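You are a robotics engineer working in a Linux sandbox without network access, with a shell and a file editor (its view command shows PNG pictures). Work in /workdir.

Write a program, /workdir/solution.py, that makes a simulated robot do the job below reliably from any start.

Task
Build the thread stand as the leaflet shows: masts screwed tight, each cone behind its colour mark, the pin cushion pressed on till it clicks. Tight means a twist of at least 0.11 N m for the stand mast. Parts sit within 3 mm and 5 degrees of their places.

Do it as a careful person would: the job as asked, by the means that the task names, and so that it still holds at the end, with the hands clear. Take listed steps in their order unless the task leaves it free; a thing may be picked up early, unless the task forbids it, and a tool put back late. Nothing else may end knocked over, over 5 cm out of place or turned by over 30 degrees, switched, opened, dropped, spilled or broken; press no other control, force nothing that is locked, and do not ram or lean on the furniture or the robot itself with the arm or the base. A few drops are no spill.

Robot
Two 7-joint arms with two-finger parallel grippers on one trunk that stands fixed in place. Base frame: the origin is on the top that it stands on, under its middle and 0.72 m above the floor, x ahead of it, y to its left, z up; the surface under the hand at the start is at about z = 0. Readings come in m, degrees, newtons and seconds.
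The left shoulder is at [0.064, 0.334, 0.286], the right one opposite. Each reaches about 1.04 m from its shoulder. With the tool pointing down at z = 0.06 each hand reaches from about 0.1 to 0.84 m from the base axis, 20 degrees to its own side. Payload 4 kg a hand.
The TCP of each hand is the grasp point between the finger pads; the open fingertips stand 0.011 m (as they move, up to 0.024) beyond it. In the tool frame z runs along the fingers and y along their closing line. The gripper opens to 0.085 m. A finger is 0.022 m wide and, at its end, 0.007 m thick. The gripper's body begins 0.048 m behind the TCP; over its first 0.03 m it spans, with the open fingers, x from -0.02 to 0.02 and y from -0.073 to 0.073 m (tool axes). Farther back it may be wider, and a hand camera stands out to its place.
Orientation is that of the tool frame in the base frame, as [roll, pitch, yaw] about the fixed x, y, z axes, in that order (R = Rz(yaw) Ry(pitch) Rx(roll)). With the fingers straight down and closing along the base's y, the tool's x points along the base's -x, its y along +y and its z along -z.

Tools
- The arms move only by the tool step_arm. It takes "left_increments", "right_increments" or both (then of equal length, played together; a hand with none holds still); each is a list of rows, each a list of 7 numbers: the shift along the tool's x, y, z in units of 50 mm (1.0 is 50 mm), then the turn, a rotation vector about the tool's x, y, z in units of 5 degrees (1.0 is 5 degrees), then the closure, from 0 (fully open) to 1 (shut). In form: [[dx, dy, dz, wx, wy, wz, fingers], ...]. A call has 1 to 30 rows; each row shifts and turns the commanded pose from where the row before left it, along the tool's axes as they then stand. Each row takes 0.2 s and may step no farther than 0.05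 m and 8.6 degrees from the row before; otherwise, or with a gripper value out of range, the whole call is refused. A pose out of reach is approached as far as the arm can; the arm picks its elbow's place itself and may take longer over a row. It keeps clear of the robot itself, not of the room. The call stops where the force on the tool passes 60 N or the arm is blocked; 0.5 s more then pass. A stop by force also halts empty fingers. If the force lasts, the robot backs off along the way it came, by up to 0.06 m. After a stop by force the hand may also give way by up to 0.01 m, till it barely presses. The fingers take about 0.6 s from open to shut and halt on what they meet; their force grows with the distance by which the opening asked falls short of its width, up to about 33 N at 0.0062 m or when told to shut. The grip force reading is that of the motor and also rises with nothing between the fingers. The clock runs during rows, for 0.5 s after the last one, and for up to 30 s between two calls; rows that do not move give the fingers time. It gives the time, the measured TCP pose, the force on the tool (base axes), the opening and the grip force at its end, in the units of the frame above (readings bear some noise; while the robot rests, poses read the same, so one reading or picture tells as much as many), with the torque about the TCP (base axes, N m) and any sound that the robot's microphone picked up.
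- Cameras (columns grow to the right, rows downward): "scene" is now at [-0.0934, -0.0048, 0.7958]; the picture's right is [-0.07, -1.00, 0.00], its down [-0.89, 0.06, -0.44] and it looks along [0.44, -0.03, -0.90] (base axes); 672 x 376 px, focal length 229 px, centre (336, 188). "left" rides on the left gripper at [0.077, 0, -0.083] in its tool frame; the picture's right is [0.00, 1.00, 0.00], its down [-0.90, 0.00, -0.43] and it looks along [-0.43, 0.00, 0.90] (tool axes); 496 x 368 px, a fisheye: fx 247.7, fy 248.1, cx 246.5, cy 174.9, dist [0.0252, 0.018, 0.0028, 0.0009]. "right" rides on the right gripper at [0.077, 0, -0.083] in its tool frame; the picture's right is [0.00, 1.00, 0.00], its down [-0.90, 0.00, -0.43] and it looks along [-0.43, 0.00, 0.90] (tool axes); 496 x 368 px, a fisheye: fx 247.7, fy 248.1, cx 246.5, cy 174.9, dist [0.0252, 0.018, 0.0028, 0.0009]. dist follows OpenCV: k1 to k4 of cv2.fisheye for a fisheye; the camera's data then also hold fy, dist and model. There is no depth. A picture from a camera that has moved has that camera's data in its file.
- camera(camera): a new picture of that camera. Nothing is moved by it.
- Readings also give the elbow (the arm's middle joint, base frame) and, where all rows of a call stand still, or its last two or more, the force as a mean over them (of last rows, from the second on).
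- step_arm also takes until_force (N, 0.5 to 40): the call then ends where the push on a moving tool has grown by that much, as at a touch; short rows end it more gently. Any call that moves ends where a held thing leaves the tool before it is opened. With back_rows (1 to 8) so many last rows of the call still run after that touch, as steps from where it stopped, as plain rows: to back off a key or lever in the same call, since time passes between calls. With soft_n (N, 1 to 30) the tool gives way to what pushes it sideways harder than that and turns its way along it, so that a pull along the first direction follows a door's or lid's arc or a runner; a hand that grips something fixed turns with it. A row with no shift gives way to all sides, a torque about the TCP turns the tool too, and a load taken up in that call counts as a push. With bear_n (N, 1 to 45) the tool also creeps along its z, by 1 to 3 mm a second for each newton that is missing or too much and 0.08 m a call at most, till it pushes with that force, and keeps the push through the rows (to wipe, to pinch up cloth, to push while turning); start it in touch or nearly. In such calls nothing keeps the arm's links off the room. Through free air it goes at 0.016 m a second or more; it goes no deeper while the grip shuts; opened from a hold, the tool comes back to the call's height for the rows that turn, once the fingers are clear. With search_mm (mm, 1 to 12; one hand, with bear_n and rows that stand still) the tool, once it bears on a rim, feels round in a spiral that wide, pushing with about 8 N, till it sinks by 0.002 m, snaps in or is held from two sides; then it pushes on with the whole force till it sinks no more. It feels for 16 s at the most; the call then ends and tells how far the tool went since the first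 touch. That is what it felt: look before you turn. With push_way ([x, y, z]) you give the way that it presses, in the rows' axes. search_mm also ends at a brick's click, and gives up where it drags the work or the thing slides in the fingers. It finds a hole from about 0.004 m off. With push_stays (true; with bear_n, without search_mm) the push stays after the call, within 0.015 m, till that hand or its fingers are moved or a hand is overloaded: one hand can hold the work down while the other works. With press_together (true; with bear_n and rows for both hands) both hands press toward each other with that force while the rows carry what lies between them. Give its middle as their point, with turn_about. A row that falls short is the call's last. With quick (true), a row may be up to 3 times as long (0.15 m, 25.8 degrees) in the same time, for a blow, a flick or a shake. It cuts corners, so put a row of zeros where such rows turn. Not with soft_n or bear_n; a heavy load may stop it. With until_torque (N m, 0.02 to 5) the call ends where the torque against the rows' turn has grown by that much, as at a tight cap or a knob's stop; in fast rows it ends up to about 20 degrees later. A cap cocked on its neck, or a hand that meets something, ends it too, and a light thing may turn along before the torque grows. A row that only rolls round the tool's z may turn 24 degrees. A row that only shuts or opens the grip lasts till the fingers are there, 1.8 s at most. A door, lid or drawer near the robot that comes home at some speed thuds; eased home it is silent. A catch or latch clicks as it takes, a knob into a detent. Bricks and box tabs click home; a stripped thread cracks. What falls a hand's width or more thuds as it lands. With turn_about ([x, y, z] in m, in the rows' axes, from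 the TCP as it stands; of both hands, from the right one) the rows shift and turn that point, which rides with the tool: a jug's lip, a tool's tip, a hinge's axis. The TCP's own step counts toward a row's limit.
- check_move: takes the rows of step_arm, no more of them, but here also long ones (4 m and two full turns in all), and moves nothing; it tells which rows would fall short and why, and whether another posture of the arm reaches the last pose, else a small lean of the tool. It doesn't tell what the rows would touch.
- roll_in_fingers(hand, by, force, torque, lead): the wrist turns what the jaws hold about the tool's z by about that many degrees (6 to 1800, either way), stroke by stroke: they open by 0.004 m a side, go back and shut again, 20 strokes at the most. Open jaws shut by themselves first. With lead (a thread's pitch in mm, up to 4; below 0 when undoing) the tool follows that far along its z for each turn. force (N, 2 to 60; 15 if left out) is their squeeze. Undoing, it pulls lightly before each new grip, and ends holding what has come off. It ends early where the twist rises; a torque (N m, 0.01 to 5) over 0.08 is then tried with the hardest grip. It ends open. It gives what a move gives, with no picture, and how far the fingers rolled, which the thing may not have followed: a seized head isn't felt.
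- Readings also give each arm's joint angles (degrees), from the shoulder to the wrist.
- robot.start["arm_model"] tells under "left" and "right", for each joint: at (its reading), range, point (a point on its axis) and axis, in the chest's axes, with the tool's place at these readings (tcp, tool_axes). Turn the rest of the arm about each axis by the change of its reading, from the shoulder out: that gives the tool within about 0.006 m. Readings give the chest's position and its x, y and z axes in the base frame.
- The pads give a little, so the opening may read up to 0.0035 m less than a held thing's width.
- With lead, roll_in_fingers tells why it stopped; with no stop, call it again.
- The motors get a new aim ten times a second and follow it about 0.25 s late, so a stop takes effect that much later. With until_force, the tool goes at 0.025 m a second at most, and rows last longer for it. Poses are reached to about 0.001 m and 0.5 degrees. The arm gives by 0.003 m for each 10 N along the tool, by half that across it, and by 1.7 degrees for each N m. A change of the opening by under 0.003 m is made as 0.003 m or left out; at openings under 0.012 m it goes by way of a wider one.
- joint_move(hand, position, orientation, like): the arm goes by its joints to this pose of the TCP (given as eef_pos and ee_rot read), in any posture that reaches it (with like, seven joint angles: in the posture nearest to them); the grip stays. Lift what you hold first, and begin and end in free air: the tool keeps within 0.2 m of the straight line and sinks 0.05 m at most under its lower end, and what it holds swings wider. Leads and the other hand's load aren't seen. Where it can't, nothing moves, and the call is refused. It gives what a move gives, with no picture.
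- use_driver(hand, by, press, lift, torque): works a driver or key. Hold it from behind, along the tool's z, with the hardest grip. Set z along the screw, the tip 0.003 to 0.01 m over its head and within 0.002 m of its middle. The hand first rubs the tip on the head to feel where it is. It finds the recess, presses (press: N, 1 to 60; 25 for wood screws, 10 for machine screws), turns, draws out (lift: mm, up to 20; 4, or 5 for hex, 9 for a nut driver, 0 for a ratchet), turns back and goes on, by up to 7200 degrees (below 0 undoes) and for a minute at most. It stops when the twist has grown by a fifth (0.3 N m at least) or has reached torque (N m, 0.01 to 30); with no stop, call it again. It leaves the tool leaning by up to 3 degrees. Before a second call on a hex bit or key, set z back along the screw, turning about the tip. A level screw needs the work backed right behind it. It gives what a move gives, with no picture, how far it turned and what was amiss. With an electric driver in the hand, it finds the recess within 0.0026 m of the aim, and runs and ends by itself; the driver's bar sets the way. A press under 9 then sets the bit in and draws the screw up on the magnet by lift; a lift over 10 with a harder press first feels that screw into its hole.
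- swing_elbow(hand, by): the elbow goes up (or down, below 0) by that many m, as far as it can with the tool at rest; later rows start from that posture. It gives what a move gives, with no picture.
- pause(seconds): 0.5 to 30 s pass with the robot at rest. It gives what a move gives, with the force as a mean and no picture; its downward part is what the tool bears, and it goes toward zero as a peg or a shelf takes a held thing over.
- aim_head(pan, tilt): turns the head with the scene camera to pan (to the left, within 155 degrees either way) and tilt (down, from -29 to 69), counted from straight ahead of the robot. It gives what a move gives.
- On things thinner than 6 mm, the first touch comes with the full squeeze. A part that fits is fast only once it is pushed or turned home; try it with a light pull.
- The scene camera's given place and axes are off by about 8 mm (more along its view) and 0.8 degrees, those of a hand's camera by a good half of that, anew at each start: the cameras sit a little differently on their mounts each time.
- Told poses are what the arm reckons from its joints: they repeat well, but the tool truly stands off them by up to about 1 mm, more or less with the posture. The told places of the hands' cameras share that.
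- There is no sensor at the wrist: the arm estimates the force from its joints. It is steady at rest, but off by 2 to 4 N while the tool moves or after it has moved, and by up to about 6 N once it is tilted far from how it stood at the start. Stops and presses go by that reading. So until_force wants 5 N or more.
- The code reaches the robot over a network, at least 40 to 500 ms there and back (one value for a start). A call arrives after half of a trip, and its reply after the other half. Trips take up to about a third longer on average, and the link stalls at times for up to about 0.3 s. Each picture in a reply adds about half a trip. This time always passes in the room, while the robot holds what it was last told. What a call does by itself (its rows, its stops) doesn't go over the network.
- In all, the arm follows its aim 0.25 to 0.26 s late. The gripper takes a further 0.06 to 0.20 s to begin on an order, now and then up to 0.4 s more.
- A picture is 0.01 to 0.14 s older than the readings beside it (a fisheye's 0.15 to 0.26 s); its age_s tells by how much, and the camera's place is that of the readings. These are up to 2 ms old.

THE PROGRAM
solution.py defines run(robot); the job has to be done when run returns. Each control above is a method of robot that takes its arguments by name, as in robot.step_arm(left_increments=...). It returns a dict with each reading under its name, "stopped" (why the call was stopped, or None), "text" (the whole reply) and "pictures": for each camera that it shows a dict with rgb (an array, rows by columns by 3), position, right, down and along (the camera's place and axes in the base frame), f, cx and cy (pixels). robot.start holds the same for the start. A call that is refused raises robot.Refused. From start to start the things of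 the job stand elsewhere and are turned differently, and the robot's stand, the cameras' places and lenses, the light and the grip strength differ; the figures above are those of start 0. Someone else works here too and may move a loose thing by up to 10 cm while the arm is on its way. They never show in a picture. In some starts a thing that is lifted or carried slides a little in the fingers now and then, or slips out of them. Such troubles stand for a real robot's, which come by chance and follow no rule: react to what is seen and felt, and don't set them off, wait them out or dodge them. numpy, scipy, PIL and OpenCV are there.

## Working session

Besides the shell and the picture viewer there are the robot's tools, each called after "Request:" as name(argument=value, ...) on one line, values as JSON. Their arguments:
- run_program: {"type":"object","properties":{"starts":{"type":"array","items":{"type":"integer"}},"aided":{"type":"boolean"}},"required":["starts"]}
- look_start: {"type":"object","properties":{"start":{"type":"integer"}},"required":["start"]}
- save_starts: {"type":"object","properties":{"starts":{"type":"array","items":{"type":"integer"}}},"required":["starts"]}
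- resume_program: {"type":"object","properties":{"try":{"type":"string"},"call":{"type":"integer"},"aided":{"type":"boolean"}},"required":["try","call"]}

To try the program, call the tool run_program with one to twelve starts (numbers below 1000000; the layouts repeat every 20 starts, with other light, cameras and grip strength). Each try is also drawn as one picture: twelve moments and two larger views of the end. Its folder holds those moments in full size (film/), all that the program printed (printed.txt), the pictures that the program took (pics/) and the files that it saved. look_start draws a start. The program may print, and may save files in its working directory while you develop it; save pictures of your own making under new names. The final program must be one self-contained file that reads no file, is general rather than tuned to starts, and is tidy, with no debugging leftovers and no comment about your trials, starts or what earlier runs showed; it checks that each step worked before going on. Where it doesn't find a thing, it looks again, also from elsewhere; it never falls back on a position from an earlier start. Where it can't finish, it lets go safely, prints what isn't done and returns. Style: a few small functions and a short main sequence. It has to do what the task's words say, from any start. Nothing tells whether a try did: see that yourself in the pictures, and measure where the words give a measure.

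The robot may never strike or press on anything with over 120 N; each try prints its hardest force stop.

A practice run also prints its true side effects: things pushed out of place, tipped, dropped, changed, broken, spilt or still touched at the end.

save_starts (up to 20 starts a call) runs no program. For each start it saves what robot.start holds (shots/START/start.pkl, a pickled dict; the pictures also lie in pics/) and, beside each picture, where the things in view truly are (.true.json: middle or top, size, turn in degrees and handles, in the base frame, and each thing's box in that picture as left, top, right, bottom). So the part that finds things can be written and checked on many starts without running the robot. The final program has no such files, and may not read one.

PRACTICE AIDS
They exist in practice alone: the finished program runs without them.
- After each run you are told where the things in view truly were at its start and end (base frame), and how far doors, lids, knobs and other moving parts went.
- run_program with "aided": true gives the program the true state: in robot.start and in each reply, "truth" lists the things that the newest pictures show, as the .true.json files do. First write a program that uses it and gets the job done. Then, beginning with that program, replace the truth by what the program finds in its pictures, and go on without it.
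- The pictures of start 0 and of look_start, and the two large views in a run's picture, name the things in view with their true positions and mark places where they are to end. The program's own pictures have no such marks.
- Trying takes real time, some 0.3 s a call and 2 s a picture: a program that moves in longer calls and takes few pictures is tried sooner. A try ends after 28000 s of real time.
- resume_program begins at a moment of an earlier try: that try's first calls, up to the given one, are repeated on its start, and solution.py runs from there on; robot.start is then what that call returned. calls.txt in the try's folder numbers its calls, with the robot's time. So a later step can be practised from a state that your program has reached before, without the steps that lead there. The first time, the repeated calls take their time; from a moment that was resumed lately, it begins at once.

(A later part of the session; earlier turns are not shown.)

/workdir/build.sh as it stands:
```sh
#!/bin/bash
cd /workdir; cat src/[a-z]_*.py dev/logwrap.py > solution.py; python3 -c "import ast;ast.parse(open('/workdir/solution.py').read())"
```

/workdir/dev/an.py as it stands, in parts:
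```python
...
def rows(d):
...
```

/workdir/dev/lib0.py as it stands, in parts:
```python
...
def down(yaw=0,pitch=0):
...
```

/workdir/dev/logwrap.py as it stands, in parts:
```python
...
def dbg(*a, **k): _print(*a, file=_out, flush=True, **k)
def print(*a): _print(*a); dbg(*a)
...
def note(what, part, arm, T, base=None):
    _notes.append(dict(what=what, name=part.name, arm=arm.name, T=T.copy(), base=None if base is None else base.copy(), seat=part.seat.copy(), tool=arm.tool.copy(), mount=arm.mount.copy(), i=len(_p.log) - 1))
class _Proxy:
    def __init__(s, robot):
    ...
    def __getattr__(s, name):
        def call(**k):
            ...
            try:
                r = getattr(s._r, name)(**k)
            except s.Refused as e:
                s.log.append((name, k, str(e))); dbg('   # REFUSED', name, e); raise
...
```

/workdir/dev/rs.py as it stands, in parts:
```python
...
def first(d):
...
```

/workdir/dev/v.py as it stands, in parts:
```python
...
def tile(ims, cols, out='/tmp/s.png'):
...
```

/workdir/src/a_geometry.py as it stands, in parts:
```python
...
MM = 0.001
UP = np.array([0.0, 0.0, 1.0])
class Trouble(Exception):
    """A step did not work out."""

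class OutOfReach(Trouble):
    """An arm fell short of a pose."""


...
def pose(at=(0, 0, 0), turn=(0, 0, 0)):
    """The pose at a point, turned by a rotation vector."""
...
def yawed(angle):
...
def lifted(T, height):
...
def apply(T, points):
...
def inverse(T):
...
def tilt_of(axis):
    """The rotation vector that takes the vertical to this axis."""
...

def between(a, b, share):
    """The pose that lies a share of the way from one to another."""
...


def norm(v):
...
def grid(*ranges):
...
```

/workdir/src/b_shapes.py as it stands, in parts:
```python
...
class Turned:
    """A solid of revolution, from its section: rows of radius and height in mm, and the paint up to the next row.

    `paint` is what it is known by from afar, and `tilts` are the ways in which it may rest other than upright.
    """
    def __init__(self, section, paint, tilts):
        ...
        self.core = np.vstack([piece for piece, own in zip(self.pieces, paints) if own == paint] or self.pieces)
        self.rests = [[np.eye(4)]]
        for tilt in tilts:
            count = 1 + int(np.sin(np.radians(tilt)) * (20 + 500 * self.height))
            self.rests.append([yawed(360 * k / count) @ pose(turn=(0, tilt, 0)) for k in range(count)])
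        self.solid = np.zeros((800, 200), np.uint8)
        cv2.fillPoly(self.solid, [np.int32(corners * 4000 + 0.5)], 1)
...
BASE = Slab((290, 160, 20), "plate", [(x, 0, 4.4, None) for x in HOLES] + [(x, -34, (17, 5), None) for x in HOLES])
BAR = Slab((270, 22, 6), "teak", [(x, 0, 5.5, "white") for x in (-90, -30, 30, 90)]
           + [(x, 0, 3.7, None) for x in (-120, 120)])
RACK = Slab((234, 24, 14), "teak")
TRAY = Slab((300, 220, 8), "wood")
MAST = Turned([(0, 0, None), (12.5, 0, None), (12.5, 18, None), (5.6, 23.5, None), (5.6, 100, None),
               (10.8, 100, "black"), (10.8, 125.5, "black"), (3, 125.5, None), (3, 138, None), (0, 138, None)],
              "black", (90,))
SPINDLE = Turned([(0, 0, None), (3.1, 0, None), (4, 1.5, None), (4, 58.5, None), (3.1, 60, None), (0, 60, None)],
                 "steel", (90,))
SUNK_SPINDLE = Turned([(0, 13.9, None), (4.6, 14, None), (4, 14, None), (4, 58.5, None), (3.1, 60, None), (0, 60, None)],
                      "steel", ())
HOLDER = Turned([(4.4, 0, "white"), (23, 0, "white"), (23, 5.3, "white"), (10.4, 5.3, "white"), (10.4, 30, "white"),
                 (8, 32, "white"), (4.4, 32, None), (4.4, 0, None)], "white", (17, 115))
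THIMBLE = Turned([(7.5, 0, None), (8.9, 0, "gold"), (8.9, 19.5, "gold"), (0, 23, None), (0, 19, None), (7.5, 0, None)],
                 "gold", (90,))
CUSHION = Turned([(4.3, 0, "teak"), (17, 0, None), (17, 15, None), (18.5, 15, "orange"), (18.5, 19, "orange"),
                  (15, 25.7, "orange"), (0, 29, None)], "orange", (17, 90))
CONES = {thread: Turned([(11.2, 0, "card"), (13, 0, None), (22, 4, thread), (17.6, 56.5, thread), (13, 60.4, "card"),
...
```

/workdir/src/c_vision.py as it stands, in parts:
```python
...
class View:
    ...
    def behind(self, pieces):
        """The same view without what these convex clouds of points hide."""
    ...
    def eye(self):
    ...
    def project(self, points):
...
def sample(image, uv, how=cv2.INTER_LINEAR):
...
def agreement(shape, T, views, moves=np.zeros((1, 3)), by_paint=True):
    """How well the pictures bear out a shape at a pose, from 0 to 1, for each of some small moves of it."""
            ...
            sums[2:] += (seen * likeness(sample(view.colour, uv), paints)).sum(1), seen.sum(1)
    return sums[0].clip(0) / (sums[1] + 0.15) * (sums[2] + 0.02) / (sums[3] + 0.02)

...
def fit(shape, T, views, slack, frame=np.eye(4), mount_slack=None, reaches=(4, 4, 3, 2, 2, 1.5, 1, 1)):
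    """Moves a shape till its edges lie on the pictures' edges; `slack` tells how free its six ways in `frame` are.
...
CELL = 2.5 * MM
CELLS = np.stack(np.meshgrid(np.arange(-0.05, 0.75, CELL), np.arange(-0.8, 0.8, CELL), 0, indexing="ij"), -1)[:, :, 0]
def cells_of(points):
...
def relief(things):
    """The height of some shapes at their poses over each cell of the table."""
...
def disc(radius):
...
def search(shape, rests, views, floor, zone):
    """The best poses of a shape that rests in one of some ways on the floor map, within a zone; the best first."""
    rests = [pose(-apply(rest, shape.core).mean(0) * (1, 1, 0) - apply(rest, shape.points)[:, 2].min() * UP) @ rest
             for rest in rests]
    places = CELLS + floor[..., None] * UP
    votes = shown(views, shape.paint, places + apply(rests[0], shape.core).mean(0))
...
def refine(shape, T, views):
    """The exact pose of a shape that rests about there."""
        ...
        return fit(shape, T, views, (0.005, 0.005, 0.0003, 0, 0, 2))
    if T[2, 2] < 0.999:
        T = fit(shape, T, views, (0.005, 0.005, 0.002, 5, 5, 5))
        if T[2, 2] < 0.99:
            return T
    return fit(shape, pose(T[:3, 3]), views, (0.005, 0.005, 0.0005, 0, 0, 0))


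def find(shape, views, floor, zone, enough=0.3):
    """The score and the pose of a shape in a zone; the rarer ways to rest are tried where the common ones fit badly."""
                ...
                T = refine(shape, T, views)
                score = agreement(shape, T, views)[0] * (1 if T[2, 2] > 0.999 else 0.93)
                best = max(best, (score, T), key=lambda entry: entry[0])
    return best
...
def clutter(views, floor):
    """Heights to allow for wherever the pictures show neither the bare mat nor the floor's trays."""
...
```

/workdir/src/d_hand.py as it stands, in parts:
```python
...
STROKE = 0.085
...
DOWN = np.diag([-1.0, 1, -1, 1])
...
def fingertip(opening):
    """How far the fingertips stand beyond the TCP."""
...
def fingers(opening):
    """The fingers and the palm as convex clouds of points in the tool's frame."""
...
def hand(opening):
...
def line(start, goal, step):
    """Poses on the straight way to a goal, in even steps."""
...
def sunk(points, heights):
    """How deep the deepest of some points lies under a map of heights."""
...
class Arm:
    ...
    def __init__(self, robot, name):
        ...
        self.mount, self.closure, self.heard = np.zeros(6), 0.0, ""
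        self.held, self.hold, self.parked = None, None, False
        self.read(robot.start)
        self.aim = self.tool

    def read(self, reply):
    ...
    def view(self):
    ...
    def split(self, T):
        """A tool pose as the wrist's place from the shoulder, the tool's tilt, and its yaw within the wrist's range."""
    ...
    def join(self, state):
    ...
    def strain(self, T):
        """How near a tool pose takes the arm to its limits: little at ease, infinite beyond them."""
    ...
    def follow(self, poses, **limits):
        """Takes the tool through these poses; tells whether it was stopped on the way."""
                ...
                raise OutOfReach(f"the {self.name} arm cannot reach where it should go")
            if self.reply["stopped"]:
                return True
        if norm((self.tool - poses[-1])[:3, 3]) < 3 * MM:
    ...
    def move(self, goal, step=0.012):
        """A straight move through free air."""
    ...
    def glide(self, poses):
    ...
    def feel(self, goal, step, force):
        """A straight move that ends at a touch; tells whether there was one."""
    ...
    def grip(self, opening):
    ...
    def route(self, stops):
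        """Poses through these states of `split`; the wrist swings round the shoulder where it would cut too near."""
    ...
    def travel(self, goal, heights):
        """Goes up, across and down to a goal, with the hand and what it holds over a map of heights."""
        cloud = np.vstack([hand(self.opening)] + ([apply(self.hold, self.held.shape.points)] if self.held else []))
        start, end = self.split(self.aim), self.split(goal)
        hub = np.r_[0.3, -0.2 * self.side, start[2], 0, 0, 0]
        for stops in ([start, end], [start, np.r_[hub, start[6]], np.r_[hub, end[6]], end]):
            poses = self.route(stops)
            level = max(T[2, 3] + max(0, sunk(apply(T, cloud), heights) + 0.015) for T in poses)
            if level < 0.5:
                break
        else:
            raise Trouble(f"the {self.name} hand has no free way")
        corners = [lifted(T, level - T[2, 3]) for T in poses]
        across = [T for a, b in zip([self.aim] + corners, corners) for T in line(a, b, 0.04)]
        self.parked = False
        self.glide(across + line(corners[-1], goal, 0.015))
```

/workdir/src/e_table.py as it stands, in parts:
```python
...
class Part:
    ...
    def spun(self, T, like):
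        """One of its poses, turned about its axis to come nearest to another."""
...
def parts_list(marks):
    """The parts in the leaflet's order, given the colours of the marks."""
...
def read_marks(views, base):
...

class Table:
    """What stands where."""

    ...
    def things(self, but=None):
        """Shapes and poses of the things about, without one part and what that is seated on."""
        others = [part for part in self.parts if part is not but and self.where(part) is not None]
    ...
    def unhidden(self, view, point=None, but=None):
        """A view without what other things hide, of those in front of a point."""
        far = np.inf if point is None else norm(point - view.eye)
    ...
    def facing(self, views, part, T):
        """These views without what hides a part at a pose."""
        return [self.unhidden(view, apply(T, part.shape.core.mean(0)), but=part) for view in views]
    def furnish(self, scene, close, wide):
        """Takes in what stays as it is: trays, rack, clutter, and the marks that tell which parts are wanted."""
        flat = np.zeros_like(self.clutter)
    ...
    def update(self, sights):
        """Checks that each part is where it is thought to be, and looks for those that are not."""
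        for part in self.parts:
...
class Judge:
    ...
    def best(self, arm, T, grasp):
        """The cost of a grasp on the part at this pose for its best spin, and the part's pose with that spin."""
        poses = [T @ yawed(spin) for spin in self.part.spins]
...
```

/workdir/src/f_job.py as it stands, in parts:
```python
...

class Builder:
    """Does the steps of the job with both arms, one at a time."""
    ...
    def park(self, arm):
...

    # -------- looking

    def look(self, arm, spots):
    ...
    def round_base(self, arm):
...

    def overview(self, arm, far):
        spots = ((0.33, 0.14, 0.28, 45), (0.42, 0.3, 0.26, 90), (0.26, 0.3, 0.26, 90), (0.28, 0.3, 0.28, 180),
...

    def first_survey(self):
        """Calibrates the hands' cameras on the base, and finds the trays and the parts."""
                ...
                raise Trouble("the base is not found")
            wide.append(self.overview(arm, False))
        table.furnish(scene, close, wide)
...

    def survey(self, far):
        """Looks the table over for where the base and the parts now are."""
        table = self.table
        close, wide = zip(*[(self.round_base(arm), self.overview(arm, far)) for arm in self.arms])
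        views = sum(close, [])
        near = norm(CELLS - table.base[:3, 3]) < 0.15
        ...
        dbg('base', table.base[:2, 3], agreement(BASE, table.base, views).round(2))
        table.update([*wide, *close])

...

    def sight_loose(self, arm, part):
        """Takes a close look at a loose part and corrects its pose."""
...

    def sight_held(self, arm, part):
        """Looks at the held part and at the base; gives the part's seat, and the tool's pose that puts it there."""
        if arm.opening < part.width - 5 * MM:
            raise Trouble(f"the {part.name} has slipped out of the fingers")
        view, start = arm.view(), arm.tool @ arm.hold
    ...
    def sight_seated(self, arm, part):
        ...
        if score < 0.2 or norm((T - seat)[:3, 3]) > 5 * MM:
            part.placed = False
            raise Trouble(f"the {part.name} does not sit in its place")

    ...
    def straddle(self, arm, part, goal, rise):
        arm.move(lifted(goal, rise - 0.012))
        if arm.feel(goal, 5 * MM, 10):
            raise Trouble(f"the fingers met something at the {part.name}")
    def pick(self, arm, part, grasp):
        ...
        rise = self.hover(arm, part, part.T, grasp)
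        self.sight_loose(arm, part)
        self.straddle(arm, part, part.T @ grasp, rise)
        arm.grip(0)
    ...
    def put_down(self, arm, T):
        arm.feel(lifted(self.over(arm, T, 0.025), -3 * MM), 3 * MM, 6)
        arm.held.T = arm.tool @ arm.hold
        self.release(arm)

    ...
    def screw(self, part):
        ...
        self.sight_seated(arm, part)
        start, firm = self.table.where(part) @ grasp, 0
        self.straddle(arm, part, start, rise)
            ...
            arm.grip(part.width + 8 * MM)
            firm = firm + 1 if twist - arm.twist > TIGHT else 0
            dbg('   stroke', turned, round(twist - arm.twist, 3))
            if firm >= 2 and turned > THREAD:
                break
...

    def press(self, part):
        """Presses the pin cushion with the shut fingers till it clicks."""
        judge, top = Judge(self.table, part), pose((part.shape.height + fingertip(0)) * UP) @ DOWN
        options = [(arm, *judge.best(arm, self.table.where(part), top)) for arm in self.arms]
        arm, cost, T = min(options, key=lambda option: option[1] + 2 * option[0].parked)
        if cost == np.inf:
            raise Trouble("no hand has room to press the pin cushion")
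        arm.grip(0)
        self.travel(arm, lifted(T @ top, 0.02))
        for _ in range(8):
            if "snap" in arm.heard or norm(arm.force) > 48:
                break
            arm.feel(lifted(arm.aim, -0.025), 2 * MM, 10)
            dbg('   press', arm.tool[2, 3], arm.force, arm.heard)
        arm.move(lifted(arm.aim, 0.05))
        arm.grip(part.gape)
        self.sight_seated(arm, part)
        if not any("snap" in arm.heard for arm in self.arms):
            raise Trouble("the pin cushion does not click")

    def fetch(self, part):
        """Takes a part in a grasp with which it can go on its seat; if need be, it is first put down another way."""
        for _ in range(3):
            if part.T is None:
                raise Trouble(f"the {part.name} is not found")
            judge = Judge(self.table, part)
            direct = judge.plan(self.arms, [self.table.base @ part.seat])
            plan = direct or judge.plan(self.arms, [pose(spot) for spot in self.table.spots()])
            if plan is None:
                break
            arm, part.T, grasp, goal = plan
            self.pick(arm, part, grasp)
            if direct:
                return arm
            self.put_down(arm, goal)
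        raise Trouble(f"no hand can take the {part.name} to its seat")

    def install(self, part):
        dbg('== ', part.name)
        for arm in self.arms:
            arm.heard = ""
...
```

View /tmp/s.png

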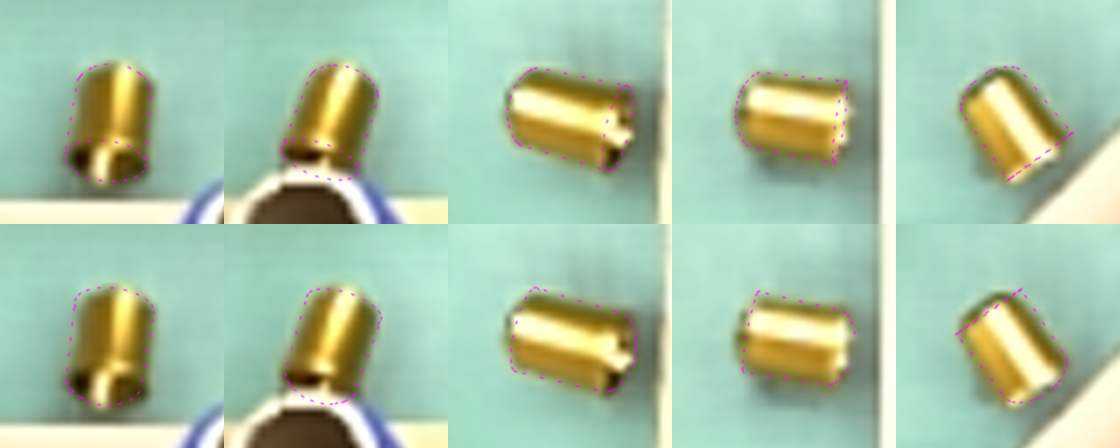

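```bash
cd /workdir; python3 - <<'E'
def sub(p, pairs):
    s=open(p).read()
    for a,b in pairs:
        assert s.count(a)==1,(p,a,s.count(a))
        s=s.replace(a,b)
    open(p,'w').write(s)
sub('src/b_shapes.py',[
('''        self.rests = [[np.eye(4)]]
        for tilt in tilts:
            count = 1 + int(np.sin(np.radians(tilt)) * (20 + 500 * self.height))
            self.rests.append([yawed(360 * k / count) @ pose(turn=(0, tilt, 0)) for k in range(count)])
''','''        self.rests = []
        for tilt in (0, *tilts):
            rest, count = pose(turn=(0, tilt, 0)), 1 + int(np.sin(np.radians(tilt)) * (20 + 500 * self.height))
            foot = (apply(rest, self.core)[:, 0].mean(), 0, apply(rest, self.points)[:, 2].min())
            self.rests.append([yawed(360 * k / count) @ pose(np.negative(foot)) @ rest for k in range(count)])
'''),
('''`paint` is what it is known by from afar, and `tilts` are the ways in which it may rest other than upright.''',
 '''`paint` is what it is known by from afar. `tilts` are the ways in which it may rest other than upright; the last lies.'''),
('''"white", (17, 115))''','''"white", (17, 180, 115))'''),
('''THIMBLE = Turned([(7.5, 0, None), (8.9, 0, "gold"), (8.9, 19.5, "gold"), (0, 23, None), (0, 19, None), (7.5, 0, None)],
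                 "gold", (90,))''','''THIMBLE = Turned([(0, 0, None), (9, 0, "gold"), (8.2, 19.3, None), (7.8, 20.2, None), (6.8, 21.3, "gold"),
                  (5.2, 22.2, None), (2.8, 22.9, None), (0, 23, None)], "gold", (92,))'''),
('''"orange", (17, 90))''','''"orange", (17, 180, 86))'''),
('''              "black", (90,))''','''              "black", (91,))'''),
])
sub('src/c_vision.py',[
('''    return sums[0].clip(0) / (sums[1] + 0.15) * (sums[2] + 0.02) / (sums[3] + 0.02)''',
 '''    return sums[0].clip(0) / (sums[1] + 0.08 + 0.07 * len(views)) * (sums[2] + 0.02) / (sums[3] + 0.02)'''),
('''    rests = [pose(-apply(rest, shape.core).mean(0) * (1, 1, 0) - apply(rest, shape.points)[:, 2].min() * UP) @ rest
             for rest in rests]
''',''),
('''    if T[2, 2] < 0.999:
        T = fit(shape, T, views, (0.005, 0.005, 0.002, 5, 5, 5))
        if T[2, 2] < 0.99:
            return T
    return fit(shape, pose(T[:3, 3]), views, (0.005, 0.005, 0.0005, 0, 0, 0))
''','''    free = fit(shape, T, views, (0.005, 0.005, 0.002, 5, 5, 5)) if T[2, 2] < 0.999 else T
    if free[2, 2] > 0.99:
        return fit(shape, pose(free[:3, 3]), views, (0.005, 0.005, 0.0005, 0, 0, 0))
    flat = fit(shape, T, views, (0.005, 0.005, 0.0003, 0, 0, 4))
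    return flat if lies(T) and 1.1 * agreement(shape, flat, views)[0] > agreement(shape, free, views)[0] else free
'''),
('''                score = agreement(shape, T, views)[0] * (1 if T[2, 2] > 0.999 else 0.93)
                best = max(best, (score, T), key=lambda entry: entry[0])''',
'''                odds = zone[cells_of(apply(T, shape.core.mean(0)))] * (1 if T[2, 2] > 0.999 else 0.93)
                best = max(best, (odds * agreement(shape, T, views)[0], T), key=lambda entry: entry[0])'''),
])
sub('src/a_geometry.py',[
('''def between(a''','''def lies(T):
    return abs(T[2, 2]) < 0.7


def between(a'''),
])
sub('src/d_hand.py',[
('''        self.held, self.hold, self.parked = None, None, False
''','''        self.held, self.hold, self.parked = None, None, False
        self.goal, self.shunned = self.rest, []
'''),
('''        start, end = self.split(self.aim), self.split(goal)
        hub = np.r_[0.3, -0.2 * self.side, start[2], 0, 0, 0]
        for stops in ([start, end], [start, np.r_[hub, start[6]], np.r_[hub, end[6]], end]):
            poses = self.route(stops)
            level = max(T[2, 3] + max(0, sunk(apply(T, cloud), heights) + 0.015) for T in poses)
            if level < 0.5:
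                break
        else:
            raise Trouble(f"the {self.name} hand has no free way")
        corners = [lifted(T, level - T[2, 3]) for T in poses]
        across = [T for a, b in zip([self.aim] + corners, corners) for T in line(a, b, 0.04)]
        self.parked = False
        self.glide(across + line(corners[-1], goal, 0.015))''',
'''        start, end, self.goal = self.split(self.aim), self.split(goal), goal
        hub = np.r_[0.3, -0.2 * self.side, start[2], 0, 0, 0]
        for stops in ([start, end], [start, np.r_[hub, start[6]], np.r_[hub, end[6]], end]):
            poses = self.route(stops)
            levels = [T[2, 3] + max(0, sunk(apply(T, cloud), heights) + 0.015) for T in poses]
            if max(levels) < 0.5:
                break
        else:
            raise Trouble(f"the {self.name} hand has no free way")
        levels = ndimage.maximum_filter1d(levels, 5)
        levels = np.minimum(np.maximum.accumulate(levels), np.maximum.accumulate(levels[::-1])[::-1])
        corners = [lifted(T, height - T[2, 3]) for T, height in zip(poses, levels)]
        across = [T for a, b in zip([self.aim] + corners, corners) for T in line(a, b, 0.02 if self.held else 0.04)]
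        self.parked = False
        self.glide(across + line(corners[-1], goal, 0.015))'''),
])
E
cat > /tmp/new_e.py <<'E'
class Table:
    """What stands where."""

    def __init__(self, arms):
        self.base, self.parts, self.trays, self.racks, self.misses = np.eye(4), [], [], [], []
        self.clutter = np.float32(CELLS[..., 0] > 0.625)
        for foot in [arm.shoulder for arm in arms] + [np.zeros(3)]:
            self.clutter[norm(CELLS[..., :2] - foot[:2]) < 0.055] = 1

    def where(self, part):
        return self.base @ part.seat if part.placed else part.T

    def things(self, but=None):
        """Shapes and poses of the things about, without one part and what that is seated on."""
        others = [part for part in self.parts if part is not but and self.where(part) is not None]
        return self.racks + [(part.shape, self.where(part)) for part in others
                             if not (but and part.placed and norm((part.seat - but.seat)[:2, 3]) < MM)]

    def floor(self):
        return relief(self.trays + [(BASE, self.base)])

    def heights(self, but=None):
        return np.maximum(relief(self.things(but)), self.clutter)

    def airspace(self):
        """The heights to pass over, with room to spare round all but the robot's own columns."""
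        heights = np.maximum(self.heights(), self.floor())
        return np.maximum(heights, cv2.dilate(heights * (heights < 1), disc(0.015)))

    def unhidden(self, view, point=None, but=None):
        """A view without what other things hide, of those in front of a point."""
        far = np.inf if point is None else norm(point - view.eye)
        pieces = [apply(T, piece) for shape, T in self.things(but) for piece in shape.pieces]
        return view.behind([piece for piece in pieces if norm(piece.mean(0) - view.eye) < far])

    def facing(self, views, part, T):
        """These views without what hides a part at a pose."""
        return [self.unhidden(view, apply(T, part.shape.core.mean(0)), but=part) for view in views]

    def furnish(self, scene, close, wide):
        """Takes in what stays as it is: trays, rack, clutter, and the marks that tell which parts are wanted."""
        flat = np.zeros_like(self.clutter)
        self.trays = [(TRAY, level(find(TRAY, views, flat, side * CELLS[..., 1] > 0.05, 0.2)[1]))
                      for side, views in zip((1, -1), wide)]
        self.clutter = np.maximum(self.clutter, clutter([scene] + sum(close + wide, []), self.floor()))
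        self.parts = parts_list(read_marks(sum(close, []), self.base))
        self.seek(self.parts[-1], wide)
        self.racks = [(RACK, find(RACK, wide[0], self.floor(), self.heights() == 0)[1])]
        for part, x in zip(self.parts[2:6], (-0.105, -0.035, 0.035, 0.105)):
            part.racked, part.T = True, refine(SUNK_SPINDLE, pose(apply(self.racks[0][1], (x, 0, 0))), wide[0])

    def seek(self, part, sights):
        """Looks for a loose part in one set of views after another; places where it was missed count for less."""
        floor, zone = self.floor(), np.float32(cv2.dilate(self.heights(), disc(CELL)) == 0)
        for point in [point for shape, point in self.misses if shape is part.shape]:
            zone[norm(CELLS[..., :2] - point[:2]) < 0.025] *= 0.6
        if part.shape is BAR:
            floor = floor + 0.008 * (relief(self.trays[:1]) > 0)
        best = 0.15, None
        for views in sights[::1 if part.shape in (BAR, HOLDER, SPINDLE) else -1]:
            if best[0] < 0.33:
                found = find(part.shape, [self.unhidden(view) for view in views], floor, zone)
                best = max(best, found, key=lambda entry: entry[0])
        part.T, part.racked = best[1], False
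        dbg('found', part.name, round(best[0], 2), *([] if part.T is None else [apply(part.T, part.shape.height / 2 * UP).round(4), tilt_of(part.T[:3, 2]).round()]))

    def covered(self, part):
        return part.placed and any(other.placed and norm((other.seat - part.seat)[:2, 3]) < MM
                                   for other in self.parts[self.parts.index(part) + 1:])

    def shows(self, part, sights):
        """Whether some set of views shows a part where it is thought to be."""
        T, moves = self.where(part), grid(*[(-1.5 * MM, 0, 1.5 * MM)] * 2, [0])
        score = max(agreement(part.looks, T, self.facing(views, part, T), moves, not part.done).max() for views in sights)
        dbg('   still', part.name, part.placed, part.done, round(score, 2))
        return score > 0.2

    def update(self, sights):
        """Checks that each part is where it is thought to be, and looks for those that are not."""
        for part in self.parts:
            if self.where(part) is not None and not self.covered(part) and not self.shows(part, sights):
                part.T, part.placed, part.done = None, False, False
        for part in sorted(self.parts, key=lambda part: -part.shape.radius):
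            if self.where(part) is None:
                self.seek(part, sights)

    def spots(self, shape):
        """Poses in which a shape can be put down, upright or lying: in the middle of the table and to either side."""
        floor, heights = self.floor(), self.heights()
        flat = (heights == 0) & (cv2.dilate(floor, disc(CELL)) == floor) & (floor < BASE.height / 2)
        room = (CELL * ndimage.distance_transform_edt(flat)).clip(0, 0.07)
        places = (CELLS + floor[..., None] * UP).reshape(-1, 3)
        poses = [pose(places[np.argmax(room - 0.1 * norm(CELLS - (0.3, y, 0)))]) @ rest for y in (0, -0.25, 0.25)
                 for rest in shape.rests[0][:1] + shape.rests[-1][::len(shape.rests[-1]) // 12]]
        heights = cv2.dilate(np.maximum(heights, floor), disc(0.005))
        return [T for T in poses if sunk(apply(T, shape.points), heights) < MM]


MARGINS = ((0.0025, np.inf), (0.005, 6), (0.01, 3), (0.015, 1), (0.025, 0.4))


class Judge:
    """Rates tool poses for handling a part, by the arm's ease, the hand's room and earlier trouble there."""

    def __init__(self, table, part):
        heights, self.table, self.part = table.heights(but=part), table, part
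        self.cloud, self.tips = hand(part.gape), np.vstack(fingers(part.width)[:2])
        self.floor = cv2.dilate(table.floor(), disc(CELL))
        self.maps = [(cv2.dilate(np.where(heights > 0, heights + margin, -1), disc(margin)), cost) for margin, cost in MARGINS]
        self.maps.append((self.floor, np.inf))

    def cost(self, arm, T):
        cost = max(arm.strain(T), arm.strain(lifted(T, 0.12)))
        if cost < np.inf:
            points = apply(T, self.cloud)
            cells = cells_of(points)
            cost += sum(fine for heights, fine in self.maps if (heights[cells] > points[:, 2]).any())
            cost += sum(12 * np.exp(-norm((T - bad)[:2, 3]) / 0.04 - ((T - bad)[:3, :3] ** 2).sum()) for bad in arm.shunned)
        return cost

    def best(self, arm, T, grasp):
        """The cost of a grasp on the part at this pose for its best spin, and the part's pose with that spin."""
        if lies(T):
            way = grasp[:3, 2]
            T = T @ yawed(np.degrees(np.arctan2(-T[2, 1], -T[2, 0]) - np.arctan2(way[1], way[0])))
            return self.cost(arm, lifted(T @ grasp, self.rise(T @ grasp))), T
        poses = [T @ yawed(spin) for spin in self.part.spins]
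        costs = np.array([self.cost(arm, lifted(T @ grasp, self.rise(T @ grasp))) for T in poses])
        costs += 0.2 * (np.roll(costs, 1).clip(0, 6) + np.roll(costs, -1).clip(0, 6)) * (len(costs) > 2)
        return costs.min(), poses[costs.argmin()]

    def rise(self, tool):
        """How much higher the tool has to stay for its fingertips to clear the floor, within what still grips."""
        return np.clip(sunk(apply(tool, self.tips), self.floor) + MM, 0, 0.0115)

    def plan(self, arms):
        """How to take the part: the arm, the part's pose, the grasp, and where to put it down first, if anywhere."""
        part, stops = self.part, [self.table.base @ self.part.seat]
        for widest, enough in ((30, 9), (140, np.inf)):
            ways = list(itertools.product(arms, range(-widest, widest + 1, 10)))
            effort = [(min(abs(lean), 60) / 25) ** 2 for _, lean in ways]
            here, *costs = effort + np.array([[self.best(arm, T, part.grasp(lean))[0] for arm, lean in ways]
                                              for T in [part.T] + stops])
            legs = (np.array(costs)[:, None] + costs).min(-1) + 8
            onward = np.r_[0, np.minimum(legs[0], (legs + legs[0]).min(1))[1:]]
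            totals = here + costs + onward[:, None] + [2 * (arm.side * part.T[1, 3] < 0) for arm, _ in ways]
            if totals.min() < enough:
                stop, way = np.unravel_index(totals.argmin(), totals.shape)
                arm, grasp = ways[way][0], part.grasp(ways[way][1])
                T = self.best(arm, part.T, grasp)[1]
                dbg('   plan', arm.name, ways[way][1], 'stop', stop, *np.round([totals.min(), here[way], costs[stop][way]], 1), stops[stop][:3, 3].round(3), tilt_of(stops[stop][:3, 2]).round())
                return arm, T, inverse(T) @ lifted(T @ grasp, self.rise(T @ grasp)), stops[stop] if stop else None
            stops += self.table.spots(part.shape)
        raise Trouble(f"no hand can take the {part.name} to its seat")
E
python3 - <<'E'
s=open('/workdir/src/e_table.py').read()
s=s[:s.index('class Table:')]+open('/tmp/new_e.py').read()
open('/workdir/src/e_table.py','w').write(s)
E
```

```text
(no output)
```

```bash
cd /workdir; cat > dev/sub.py <<'E'
def sub(p, pairs):
    p='/workdir/src/'+p
    s=open(p).read()
    for a,b in pairs:
        assert s.count(a)==1,(p,a,s.count(a))
        s=s.replace(a,b)
    open(p,'w').write(s)
def cut(p, start, end, new):
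    p='/workdir/src/'+p
    s=open(p).read(); assert s.count(start)==1,(start,s.count(start)); i=s.index(start); j=s.index(end,i+1) if end else len(s)
    open(p,'w').write(s[:i]+new+s[j:])
E
cd dev; python3 - <<'E'
from sub import *
sub('a_geometry.py',[('''class OutOfReach(Trouble):''','''class Gone(Trouble):
    """A part has been moved, or has slipped away."""


class OutOfReach(Trouble):''')])
sub('d_hand.py',[('''            if self.reply["stopped"]:
                return True''','''            if self.held and "left the tool" in self.reply["text"]:
                raise Gone(f"the {self.held.name} has slipped out of the fingers")
            if self.reply["stopped"]:
                return True''')])
sub('e_table.py',[
('''        return np.clip(sunk(apply(tool, self.tips), self.floor) + MM, 0, 0.0115)''',
 '''        return np.clip(sunk(apply(tool, self.tips), self.floor) + MM, 0, abs(tool[2, :3]) @ (0.011, 0, 0.008) - 2 * MM)'''),
('''        score = max(agreement(part.looks, T, self.facing(views, part, T), moves, not part.done).max() for views in sights)''',
 '''        unsure = part.placed and not part.done
        score = max(agreement(part.looks, T, self.facing(views, part, T), moves, unsure).max() for views in sights)'''),
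('''        return score > 0.2''','''        return score > 0.17'''),
('''        poses = [pose(places[np.argmax(room - 0.1 * norm(CELLS - (0.3, y, 0)))]) @ rest for y in (0, -0.25, 0.25)
                 for rest in shape.rests[0][:1] + shape.rests[-1][::len(shape.rests[-1]) // 12]]
''','''        places = [places[np.argmax(room - 0.1 * norm(CELLS - (0.3, y, 0)))] for y in (0, -0.25, 0.25)]
        rests = shape.rests[0][:1] + shape.rests[-1][::len(shape.rests[-1]) // 12]
        poses = [pose(place) @ rest for place in places for rest in rests]
'''),
('''            legs = (np''','''            costs[0] += [20 * (lean < -30) for _, lean in ways]
            legs = (np'''),
('''    def covered(self, part):''','''    def miss(self, part):
        """Notes that a part is not where it was thought to be."""
        self.misses.append((part.shape, apply(part.T, part.shape.core.mean(0))))
        part.T = None
        raise Gone(f"the {part.name} is not where it was seen")

    def covered(self, part):'''),
])
cut('f_job.py','    def overview(self','    def first_survey','''    def overview(self, arm, spots):
        return self.look(arm, [(x, y * arm.side, z, yaw) for x, y, z, yaw in spots])

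''')
sub('f_job.py',[
('''class Builder:''','''OVERVIEW = ((0.33, 0.14, 0.28, 45), (0.42, 0.3, 0.26, 90), (0.26, 0.3, 0.26, 90), (0.28, 0.3, 0.28, 180),
            (0.42, 0.38, 0.28, 180), (0.33, 0.46, 0.33, 135))
OUTSKIRTS = ((0.22, 0.1, 0.3, 30), (0.3, 0.15, 0.33, 160), (0.45, 0.35, 0.33, 120), (0.3, 0.32, 0.33, 45),
             (0.35, 0.55, 0.33, 180), (0.2, 0.6, 0.33, 135))
THREAD, TIGHT = 1680, 0.09


class Builder:'''),
('self.overview(arm, False)','self.overview(arm, OVERVIEW)'),
('''    def survey(self, far):
        """Looks the table over for where the base and the parts now are."""
        table = self.table
        close, wide = zip(*[(self.round_base(arm), self.overview(arm, far)) for arm in self.arms])
''','''    def survey(self, thorough):
        """Looks the table over for where the base and the parts now are."""
        table = self.table
        if not table.parts:
            return self.first_survey()
        close, far, wide = zip(*[(self.round_base(arm), self.overview(arm, OUTSKIRTS * thorough), self.overview(arm, OVERVIEW))
                                 for arm in self.arms])
'''),
('''        table.update([*wide, *close])''','''        table.update([views for views in (far[0], wide[0], close[0], close[1], wide[1], far[1]) if views])'''),
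('''            raise Trouble(f"the {part.name} has slipped out''','''            raise Gone(f"the {part.name} has slipped out'''),
('''        if arm.feel(goal, 5 * MM, 10):''','''        if arm.feel(goal, 5 * MM, 10) and (arm.tool - goal)[2, 3] > 2.5 * MM:'''),
('''        arm.feel(lifted(self.over(arm, T, 0.025), -3 * MM), 3 * MM, 6)
        arm.held.T = arm.tool @ arm.hold
''','''        goal = self.over(arm, T, 0.025)
        arm.feel(lifted(goal, -3 * MM), 3 * MM, 6)
        arm.held.T = goal @ arm.hold
'''),
('''            part.placed = False
            raise Trouble(f"the {part.name} does not sit''','''            part.T, part.placed = T, score < 0.2
            raise Trouble(f"the {part.name} does not sit'''),
('''        start, firm = self.table.where(part) @ grasp, 0''','''        start, twists = self.table.where(part) @ grasp, []'''),
('''            firm = firm + 1 if twist - arm.twist > TIGHT else 0
''','''            twists.append(twist - arm.twist)
'''),
('''if firm >= 2 and turned > THREAD:''','''if turned > THREAD and np.mean(twists[-3:]) > TIGHT:'''),
])
cut('f_job.py','    def sight_loose','    def sight_held','''    def sight_loose(self, arm, part, views, turns=(0,)):
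        """Corrects the pose of a loose part by close views; `turns` are the ways round that it may be."""
        views, fits = self.table.facing(views, part, part.T), []
        moves, middle = grid(*[np.arange(-12, 12.1) * MM] * 2, [0]), apply(part.T, part.shape.height / 2 * UP)
        for turn in turns:
            T = pose(middle, turn * UP) @ pose(-middle) @ part.T
            scores = agreement(part.looks, T, views, moves, False) * (1 - 10 * norm(moves))
            T = refine(part.looks, pose(moves[scores.argmax()]) @ T, views)
            fits.append((agreement(part.looks, T, views, by_paint=False)[0], T))
        score, T = max(fits, key=lambda entry: entry[0])
        dbg('   sharpen', part.name, round(score, 2), ((T - part.T)[:3, 3] / MM).round(1), tilt_of(T[:3, 2]).round(1), [round(f[0], 2) for f in fits])
        note('sharpen' if len(turns) == 1 else 'inspect', part, arm, T)
        if score < 0.22:
            self.table.miss(part)
        part.T = part.spun(T, part.T)

    def inspect(self, part):
        """Looks closely from above at a part that lies, for its exact place and for which end is which."""
        middle = apply(part.T, part.shape.height / 2 * UP)
        arm, T = self.easiest(part, pose(middle), pose((part.shape.radius + 0.05) * UP) @ DOWN)
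        arm.grip(STROKE)
        views = []
        for shift in (-0.015, 0.015):
            self.travel(arm, T @ pose((0, shift, 0)))
            views.append(arm.view())
        self.sight_loose(arm, part, views, (0, 180))

''')
sub('f_job.py',[('''        self.sight_loose(arm, part)
''','''        self.sight_loose(arm, part, [arm.view()])
'''),
('''    # -------- looking
''','''    def easiest(self, part, T, grasp):
        """The arm that best reaches a grasp on a pose, with any spin, and its tool's pose there."""
        judge = Judge(self.table, part)
        options = [(arm, *judge.best(arm, T, grasp)) for arm in self.arms]
        arm, cost, T = min(options, key=lambda option: option[1] + 2 * option[0].parked)
        if cost == np.inf:
            raise Trouble(f"no hand has room over the {part.name}")
        return arm, T @ grasp

    # -------- looking
''')])
cut('f_job.py','    def press(self',None,'''    def press(self, part):
        """Presses the pin cushion with the shut fingers, harder and harder, till it clicks."""
        arm, top = self.easiest(part, self.table.where(part), pose((part.shape.height + fingertip(0)) * UP) @ DOWN)
        arm.grip(0)
        self.travel(arm, lifted(top, 0.02))
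        arm.feel(lifted(top, -0.01), 2 * MM, 6)
        for _ in range(16):
            if "snap" in arm.heard or norm(arm.force) > 52 or arm.follow([lifted(arm.aim, -2.5 * MM)]):
                break
            dbg('   press', arm.tool[2, 3], arm.force, arm.heard)
        arm.move(lifted(arm.aim, 0.06))
        arm.grip(part.gape)
        self.sight_seated(arm, part)
        if not any("snap" in arm.heard for arm in self.arms):
            raise Trouble("the pin cushion does not click")

    def fetch(self, part):
        """Takes a part in a grasp with which it can go on its seat; if need be, it is first put down another way."""
        if part.T is None:
            raise Trouble(f"the {part.name} is not found")
        if lies(part.T):
            self.inspect(part)
        for _ in range(4):
            arm, part.T, grasp, stop = Judge(self.table, part).plan(self.arms)
            self.pick(arm, part, grasp)
            if stop is None:
                return arm
            self.put_down(arm, stop)
        raise Trouble(f"no grasp takes the {part.name} to its seat")

    def install(self, part):
        dbg('== ', part.name)
        if not part.placed:
            for arm in self.arms:
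                arm.heard = ""
            self.insert(self.fetch(part), part)
        if part.shape is MAST:
            self.screw(part)
        if part.shape is CUSHION:
            self.press(part)
        part.done = True

    def let_go(self):
        """Gets both hands free and clear: what they hold is put down."""
        for arm in self.arms:
            part = arm.held
            if part and arm.opening < part.width - 5 * MM:
                arm.held, part.placed = None, norm((arm.tool @ arm.hold - self.table.base @ part.seat)[:2, 3]) < 0.02
            if arm.held:
                judge = Judge(self.table, part)
                self.put_down(arm, min(self.table.spots(part.shape), key=lambda T: judge.best(arm, T, inverse(arm.hold))[0]))
            elif not arm.parked:
                arm.grip(min(arm.opening + 0.015, STROKE))
                arm.move(lifted(arm.aim, max(0.2 - arm.aim[2, 3], 0)))
            self.park(arm)
            arm.grip(STROKE)

    def attempt(self, step, *arguments):
        """Tries a step and tells whether it worked; a pose that gave trouble is shunned from then on."""
        try:
            step(*arguments)
            return True
        except (Trouble, self.robot.Refused) as trouble:
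            print("Trouble:", trouble)
            for arm in self.arms:
                if not arm.parked and not isinstance(trouble, Gone):
                    arm.shunned.append(arm.goal)
            return False

    def to_do(self):
        return [part for part in self.table.parts if not part.done]


def run(robot):
    builder, setbacks = Builder(robot), 0
    while setbacks < 7:
        if builder.attempt(builder.survey, setbacks > 2):
            if not builder.to_do():
                return print("The thread stand is built.")
            for part in builder.to_do():
                if not builder.attempt(builder.install, part):
                    break
                setbacks = 0
        setbacks += 1
        builder.attempt(builder.let_go)
    print("Not done:", ", ".join(part.name for part in builder.to_do()) or "the whole stand")
''')
E
cd ..; ./build.sh; sed -n '/def first_survey/,/def sight_base/p' src/f_job.py
```

```text
    def first_survey(self):
        """Calibrates the hands' cameras on the base, and finds the trays and the parts."""
        table, close, wide = self.table, [], []
        for arm in self.arms:
            arm.jump(arm.rest)
            arm.parked = True
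        self.robot.aim_head(pan=0, tilt=64)
        scene = View(self.robot.camera(camera="scene")["pictures"]["scene"], np.zeros(6))
        middle = (abs(CELLS[..., 0] - 0.3) < 0.2) & (abs(CELLS[..., 1]) < 0.35)
        table.base = search(BASE, sum(BASE.rests, []), [scene], np.zeros(middle.shape), middle)[0][1]
        for arm in self.arms:
            close.append(self.round_base(arm))
            score, table.base = calibrate(close[-1], table.base)
            dbg('calibrated', arm.name, round(score, 2), arm.mount.round(4), table.base[:2, 3])
            if score < 0.4:
                raise Trouble("the base is not found")
            wide.append(self.overview(arm, OVERVIEW))
        table.furnish(scene, close, wide)
        table.update(wide)

    def survey(self, thorough):
        """Looks the table over for where the base and the parts now are."""
        table = self.table
        if not table.parts:
            return self.first_survey()
        close, far, wide = zip(*[(self.round_base(arm), self.overview(arm, OUTSKIRTS * thorough), self.overview(arm, OVERVIEW))
                                 for arm in self.arms])
        views = sum(close, [])
        near = norm(CELLS - table.base[:3, 3]) < 0.15
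        moved = find(BASE, views, np.zeros(near.shape), near)[1]
        moved = moved @ yawed(180 * (moved[:3, 0] @ table.base[:3, 0] < 0))
        table.base = max((refine(BASE, T, views) for T in (table.base, moved)), key=lambda T: agreement(BASE, T, views)[0])
        table.base = level(table.base)
        dbg('base', table.base[:2, 3], agreement(BASE, table.base, views).round(2))
        table.update([views for views in (far[0], wide[0], close[0], close[1], wide[1], far[1]) if views])

    def sight_base(self, view):
```

```bash
cd /workdir/dev; python3 - <<'E'
from sub import *
cut('e_table.py','    def shows(self','        for part in sorted(self.parts, key','''    def recheck(self, part, sights):
        """Forgets a part's place if no set of views shows it there; one that was being set may have stuck on its way down."""
        T, unsure = self.where(part), part.placed and not part.done
        moves = grid(*[(-1.5 * MM, 0, 1.5 * MM)] * 2, np.arange(0, unsure * part.depth + MM, 3 * MM))
        scores = np.max([agreement(part.looks, T, self.facing(views, part, T), moves, unsure) for views in sights], 0)
        dbg('   still', part.name, part.placed, part.done, round(scores.max(), 2), moves[scores.argmax()] / MM)
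        if scores.max() < 0.17:
            part.T, part.placed, part.done = None, False, False
        elif moves[scores.argmax(), 2] > 4 * MM:
            part.T, part.placed = pose(moves[scores.argmax()]) @ T, False

    def update(self, sights):
        """Checks that each part is where it is thought to be, and looks for those that are not."""
        for part in self.parts:
            fast = part.done and part.shape in (MAST, CUSHION)
            if self.where(part) is not None and not fast and not self.covered(part):
                self.recheck(part, sights)
''')
sub('f_job.py',[('''            part.T, part.placed = T, score < 0.2
''',''),
('''    while setbacks < 7:
''','''    for _ in range(40):
'''),
('''        builder.attempt(builder.let_go)
''','''        builder.attempt(builder.let_go)
        if setbacks > 6:
            break
''')])
p='/workdir/dev/logwrap.py'; s=open(p).read()
s=s.replace('''                r = getattr(s._r, name)(**k)
''','''                r = _drop(s, k) if name == 'step_arm' and _DROP else None
                r = r or getattr(s._r, name)(**k)
''')
s=s.replace('''class _Proxy:''','''_rng = np.random.default_rng(int(_time.time() * 1000) % 100000)
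_dropped = []
def _drop(s, k):
    key = next(iter(k)); h = key.split('_')[0]; rows = k[key]; arm = [a for a in _B.arms if a.name == h][0]
    if not arm.held or len(k) > 1 or arm.held in _dropped or len(rows) < 12 or norm(np.sum(rows, 0)[:2]) < 1.5: return
    if not any(x in arm.held.name for x in _WHICH): return
    _dropped.append(arm.held)
    if _rng.random() > _DROP: return
    n = int(_rng.integers(4, len(rows) - 3)); c = max(1 - (arm.held.width + 0.02) / STROKE, 0)
    s._r.step_arm(**{key: rows[:n] + [r[:6] + [c] for r in rows[n:n + 3]]})
    r = dict(s._r.step_arm(**{key: [[0] * 6 + [1.0]]}))
    r['stopped'] = 'the held thing left the tool'; r['text'] += '\\nINJECTED: the held thing left the tool'
    return r
_init = Builder.__init__
def _new_init(self, robot):
    global _B
    _B = self; _init(self, robot)
Builder.__init__ = _new_init
class _Proxy:''')
open(p,'w').write(s)
E
cd ..; cat > build.sh <<'E'
#!/bin/bash
# build.sh [drop probability] [names]
cd /workdir; cat src/[a-z]_*.py dev/logwrap.py > solution.py; echo "_DROP, _WHICH = ${1:-0}, '${2:-}'.split(',')" >> solution.py; python3 -c "import ast;ast.parse(open('/workdir/solution.py').read())"
E
./build.sh; cd dev; cat > t15.py <<'E'
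from rs import *
for d in sys.argv[1:]:
    L,N,V,t,arms,M=first(d); close=[V[h][:4] for h in('left','right')]; wide=[V[h][4:] for h in('left','right')]
    t0=time.time(); t.furnish(V['scene'][0],close,wide); t.update(wide); print(time.time()-t0)
    for p in t.parts:
        t0=time.time(); print(p.name,end=' ')
        try: Judge(t,p).plan(arms)
        except Trouble as e: print(e)
        p.placed=True
        if time.time()-t0>2: print('time',time.time()-t0)
E
OMP_NUM_THREADS=1 python3 t15.py 013_start10 | grep -v still
```

```text
found guide bar 0.55 [0.32 0.24 0.02] [0. 0. 0.]
found cone holder 0.56 [0.36 0.3  0.02] [0. 0. 0.]
found cone holder 0.55 [0.25 0.3  0.02] [0. 0. 0.]
found cone holder 0.54 [0.46 0.35 0.02] [0. 0. 0.]
found cone holder 0.51 [0.16 0.41 0.02] [ -0. -14.   0.]
found blue cone 0.56 [ 0.36 -0.34  0.04] [ 0. -0.  0.]
found red cone 0.53 [ 0.45 -0.26  0.04] [0. 0. 0.]
found cream cone 0.42 [ 0.44 -0.34  0.04] [ 0. -0.  0.]
found green cone 0.53 [ 0.36 -0.26  0.04] [ 0. -0.  0.]
found pin cushion 0.27 [ 0.25 -0.22  0.02] [0. 0. 0.]
found mast 0.49 [ 0.44 -0.19  0.08] [ 0. -0.  0.]
found mast 0.46 [ 0.36 -0.19  0.08] [ 0. -0.  0.]
found thimble 0.34 [0.4  0.22 0.02] [0. 0. 0.]
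46.392980337142944
mast    plan right 0 stop 0 0.6 0.1 0.5 [0.17 0.11 0.02] [0. 0. 0.]
mast    plan right 0 stop 0 0.4 0.2 0.2 [0.41 0.07 0.02] [0. 0. 0.]
spindle    plan left -20 stop 0 2.8 1.8 1.0 [0.17 0.05 0.01] [0. 0. 0.]
spindle    plan left -10 stop 0 1.7 1.3 0.4 [0.25 0.04 0.01] [0. 0. 0.]
spindle    plan left -10 stop 0 1.6 0.9 0.7 [0.32 0.02 0.01] [0. 0. 0.]
spindle    plan left -20 stop 0 2.7 1.3 1.4 [0.39 0.01 0.01] [0. 0. 0.]
cone holder    plan left -20 stop 0 2.6 1.1 1.4 [0.17 0.05 0.02] [0. 0. 0.]
cone holder    plan left -20 stop 0 3.0 1.6 1.3 [0.25 0.04 0.02] [0. 0. 0.]
cone holder    plan left 0 stop 0 1.4 0.9 0.5 [0.32 0.02 0.02] [0. 0. 0.]
cone holder    plan right -30 stop 0 15.2 9.9 3.3 [0.39 0.01 0.02] [0. 0. 0.]
time 7.069049596786499
thimble no hand can take the thimble to its seat
time 7.568695783615112
pin cushion    plan left 0 stop 0 3.8 0.4 1.4 [ 0.2  -0.01  0.02] [0. 0. 0.]
blue cone    plan right -10 stop 0 3.2 1.4 1.8 [0.17 0.05 0.03] [0. 0. 0.]
red cone    plan right -10 stop 0 1.5 1.0 0.5 [0.25 0.04 0.03] [0. 0. 0.]
cream cone    plan right 0 stop 0 0.8 0.4 0.4 [0.32 0.02 0.03] [0. 0. 0.]
green cone    plan right -20 stop 0 3.5 0.7 2.8 [0.39 0.01 0.03] [0. 0. 0.]
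guide bar    plan left -10 stop 0 0.8 0.5 0.2 [0.29 0.09 0.15] [0. 0. 0.]
```

```bash
cd /workdir/dev; cat > t16.py <<'E'
from rs import *
ims=[]
for d in('013_start10','013_start4'):
    L,N,V,t,arms,M=first(d); close=[V[h][:4] for h in('left','right')]; wide=[V[h][4:] for h in('left','right')]
    t.furnish(V['scene'][0],close,wide); B=t.parts[-1].T
    for v in wide[0][:3]:
        xs=np.arange(-0.15,0.15,0.0005); ys=np.arange(-0.04,0.04,0.0005)
        P=apply(B,np.stack(np.meshgrid(xs,ys,[0.0]),-1)[:,:,0]); im=sample(np.ascontiguousarray(v.picture['rgb'][:,:,::-1]),v.project(P),cv2.INTER_CUBIC)
        for x in range(0,600,20): im[:4 if x%100 else 10,x]=0
        for y in range(0,160,20): im[y,:8]=0
        ims.append(im)
tile(ims,2)
E
OMP_NUM_THREADS=1 python3 t16.py
```

```text
found guide bar 0.55 [0.32 0.24 0.02] [0. 0. 0.]
found guide bar 0.58 [0.27 0.19 0.02] [0. 0. 0.]
```

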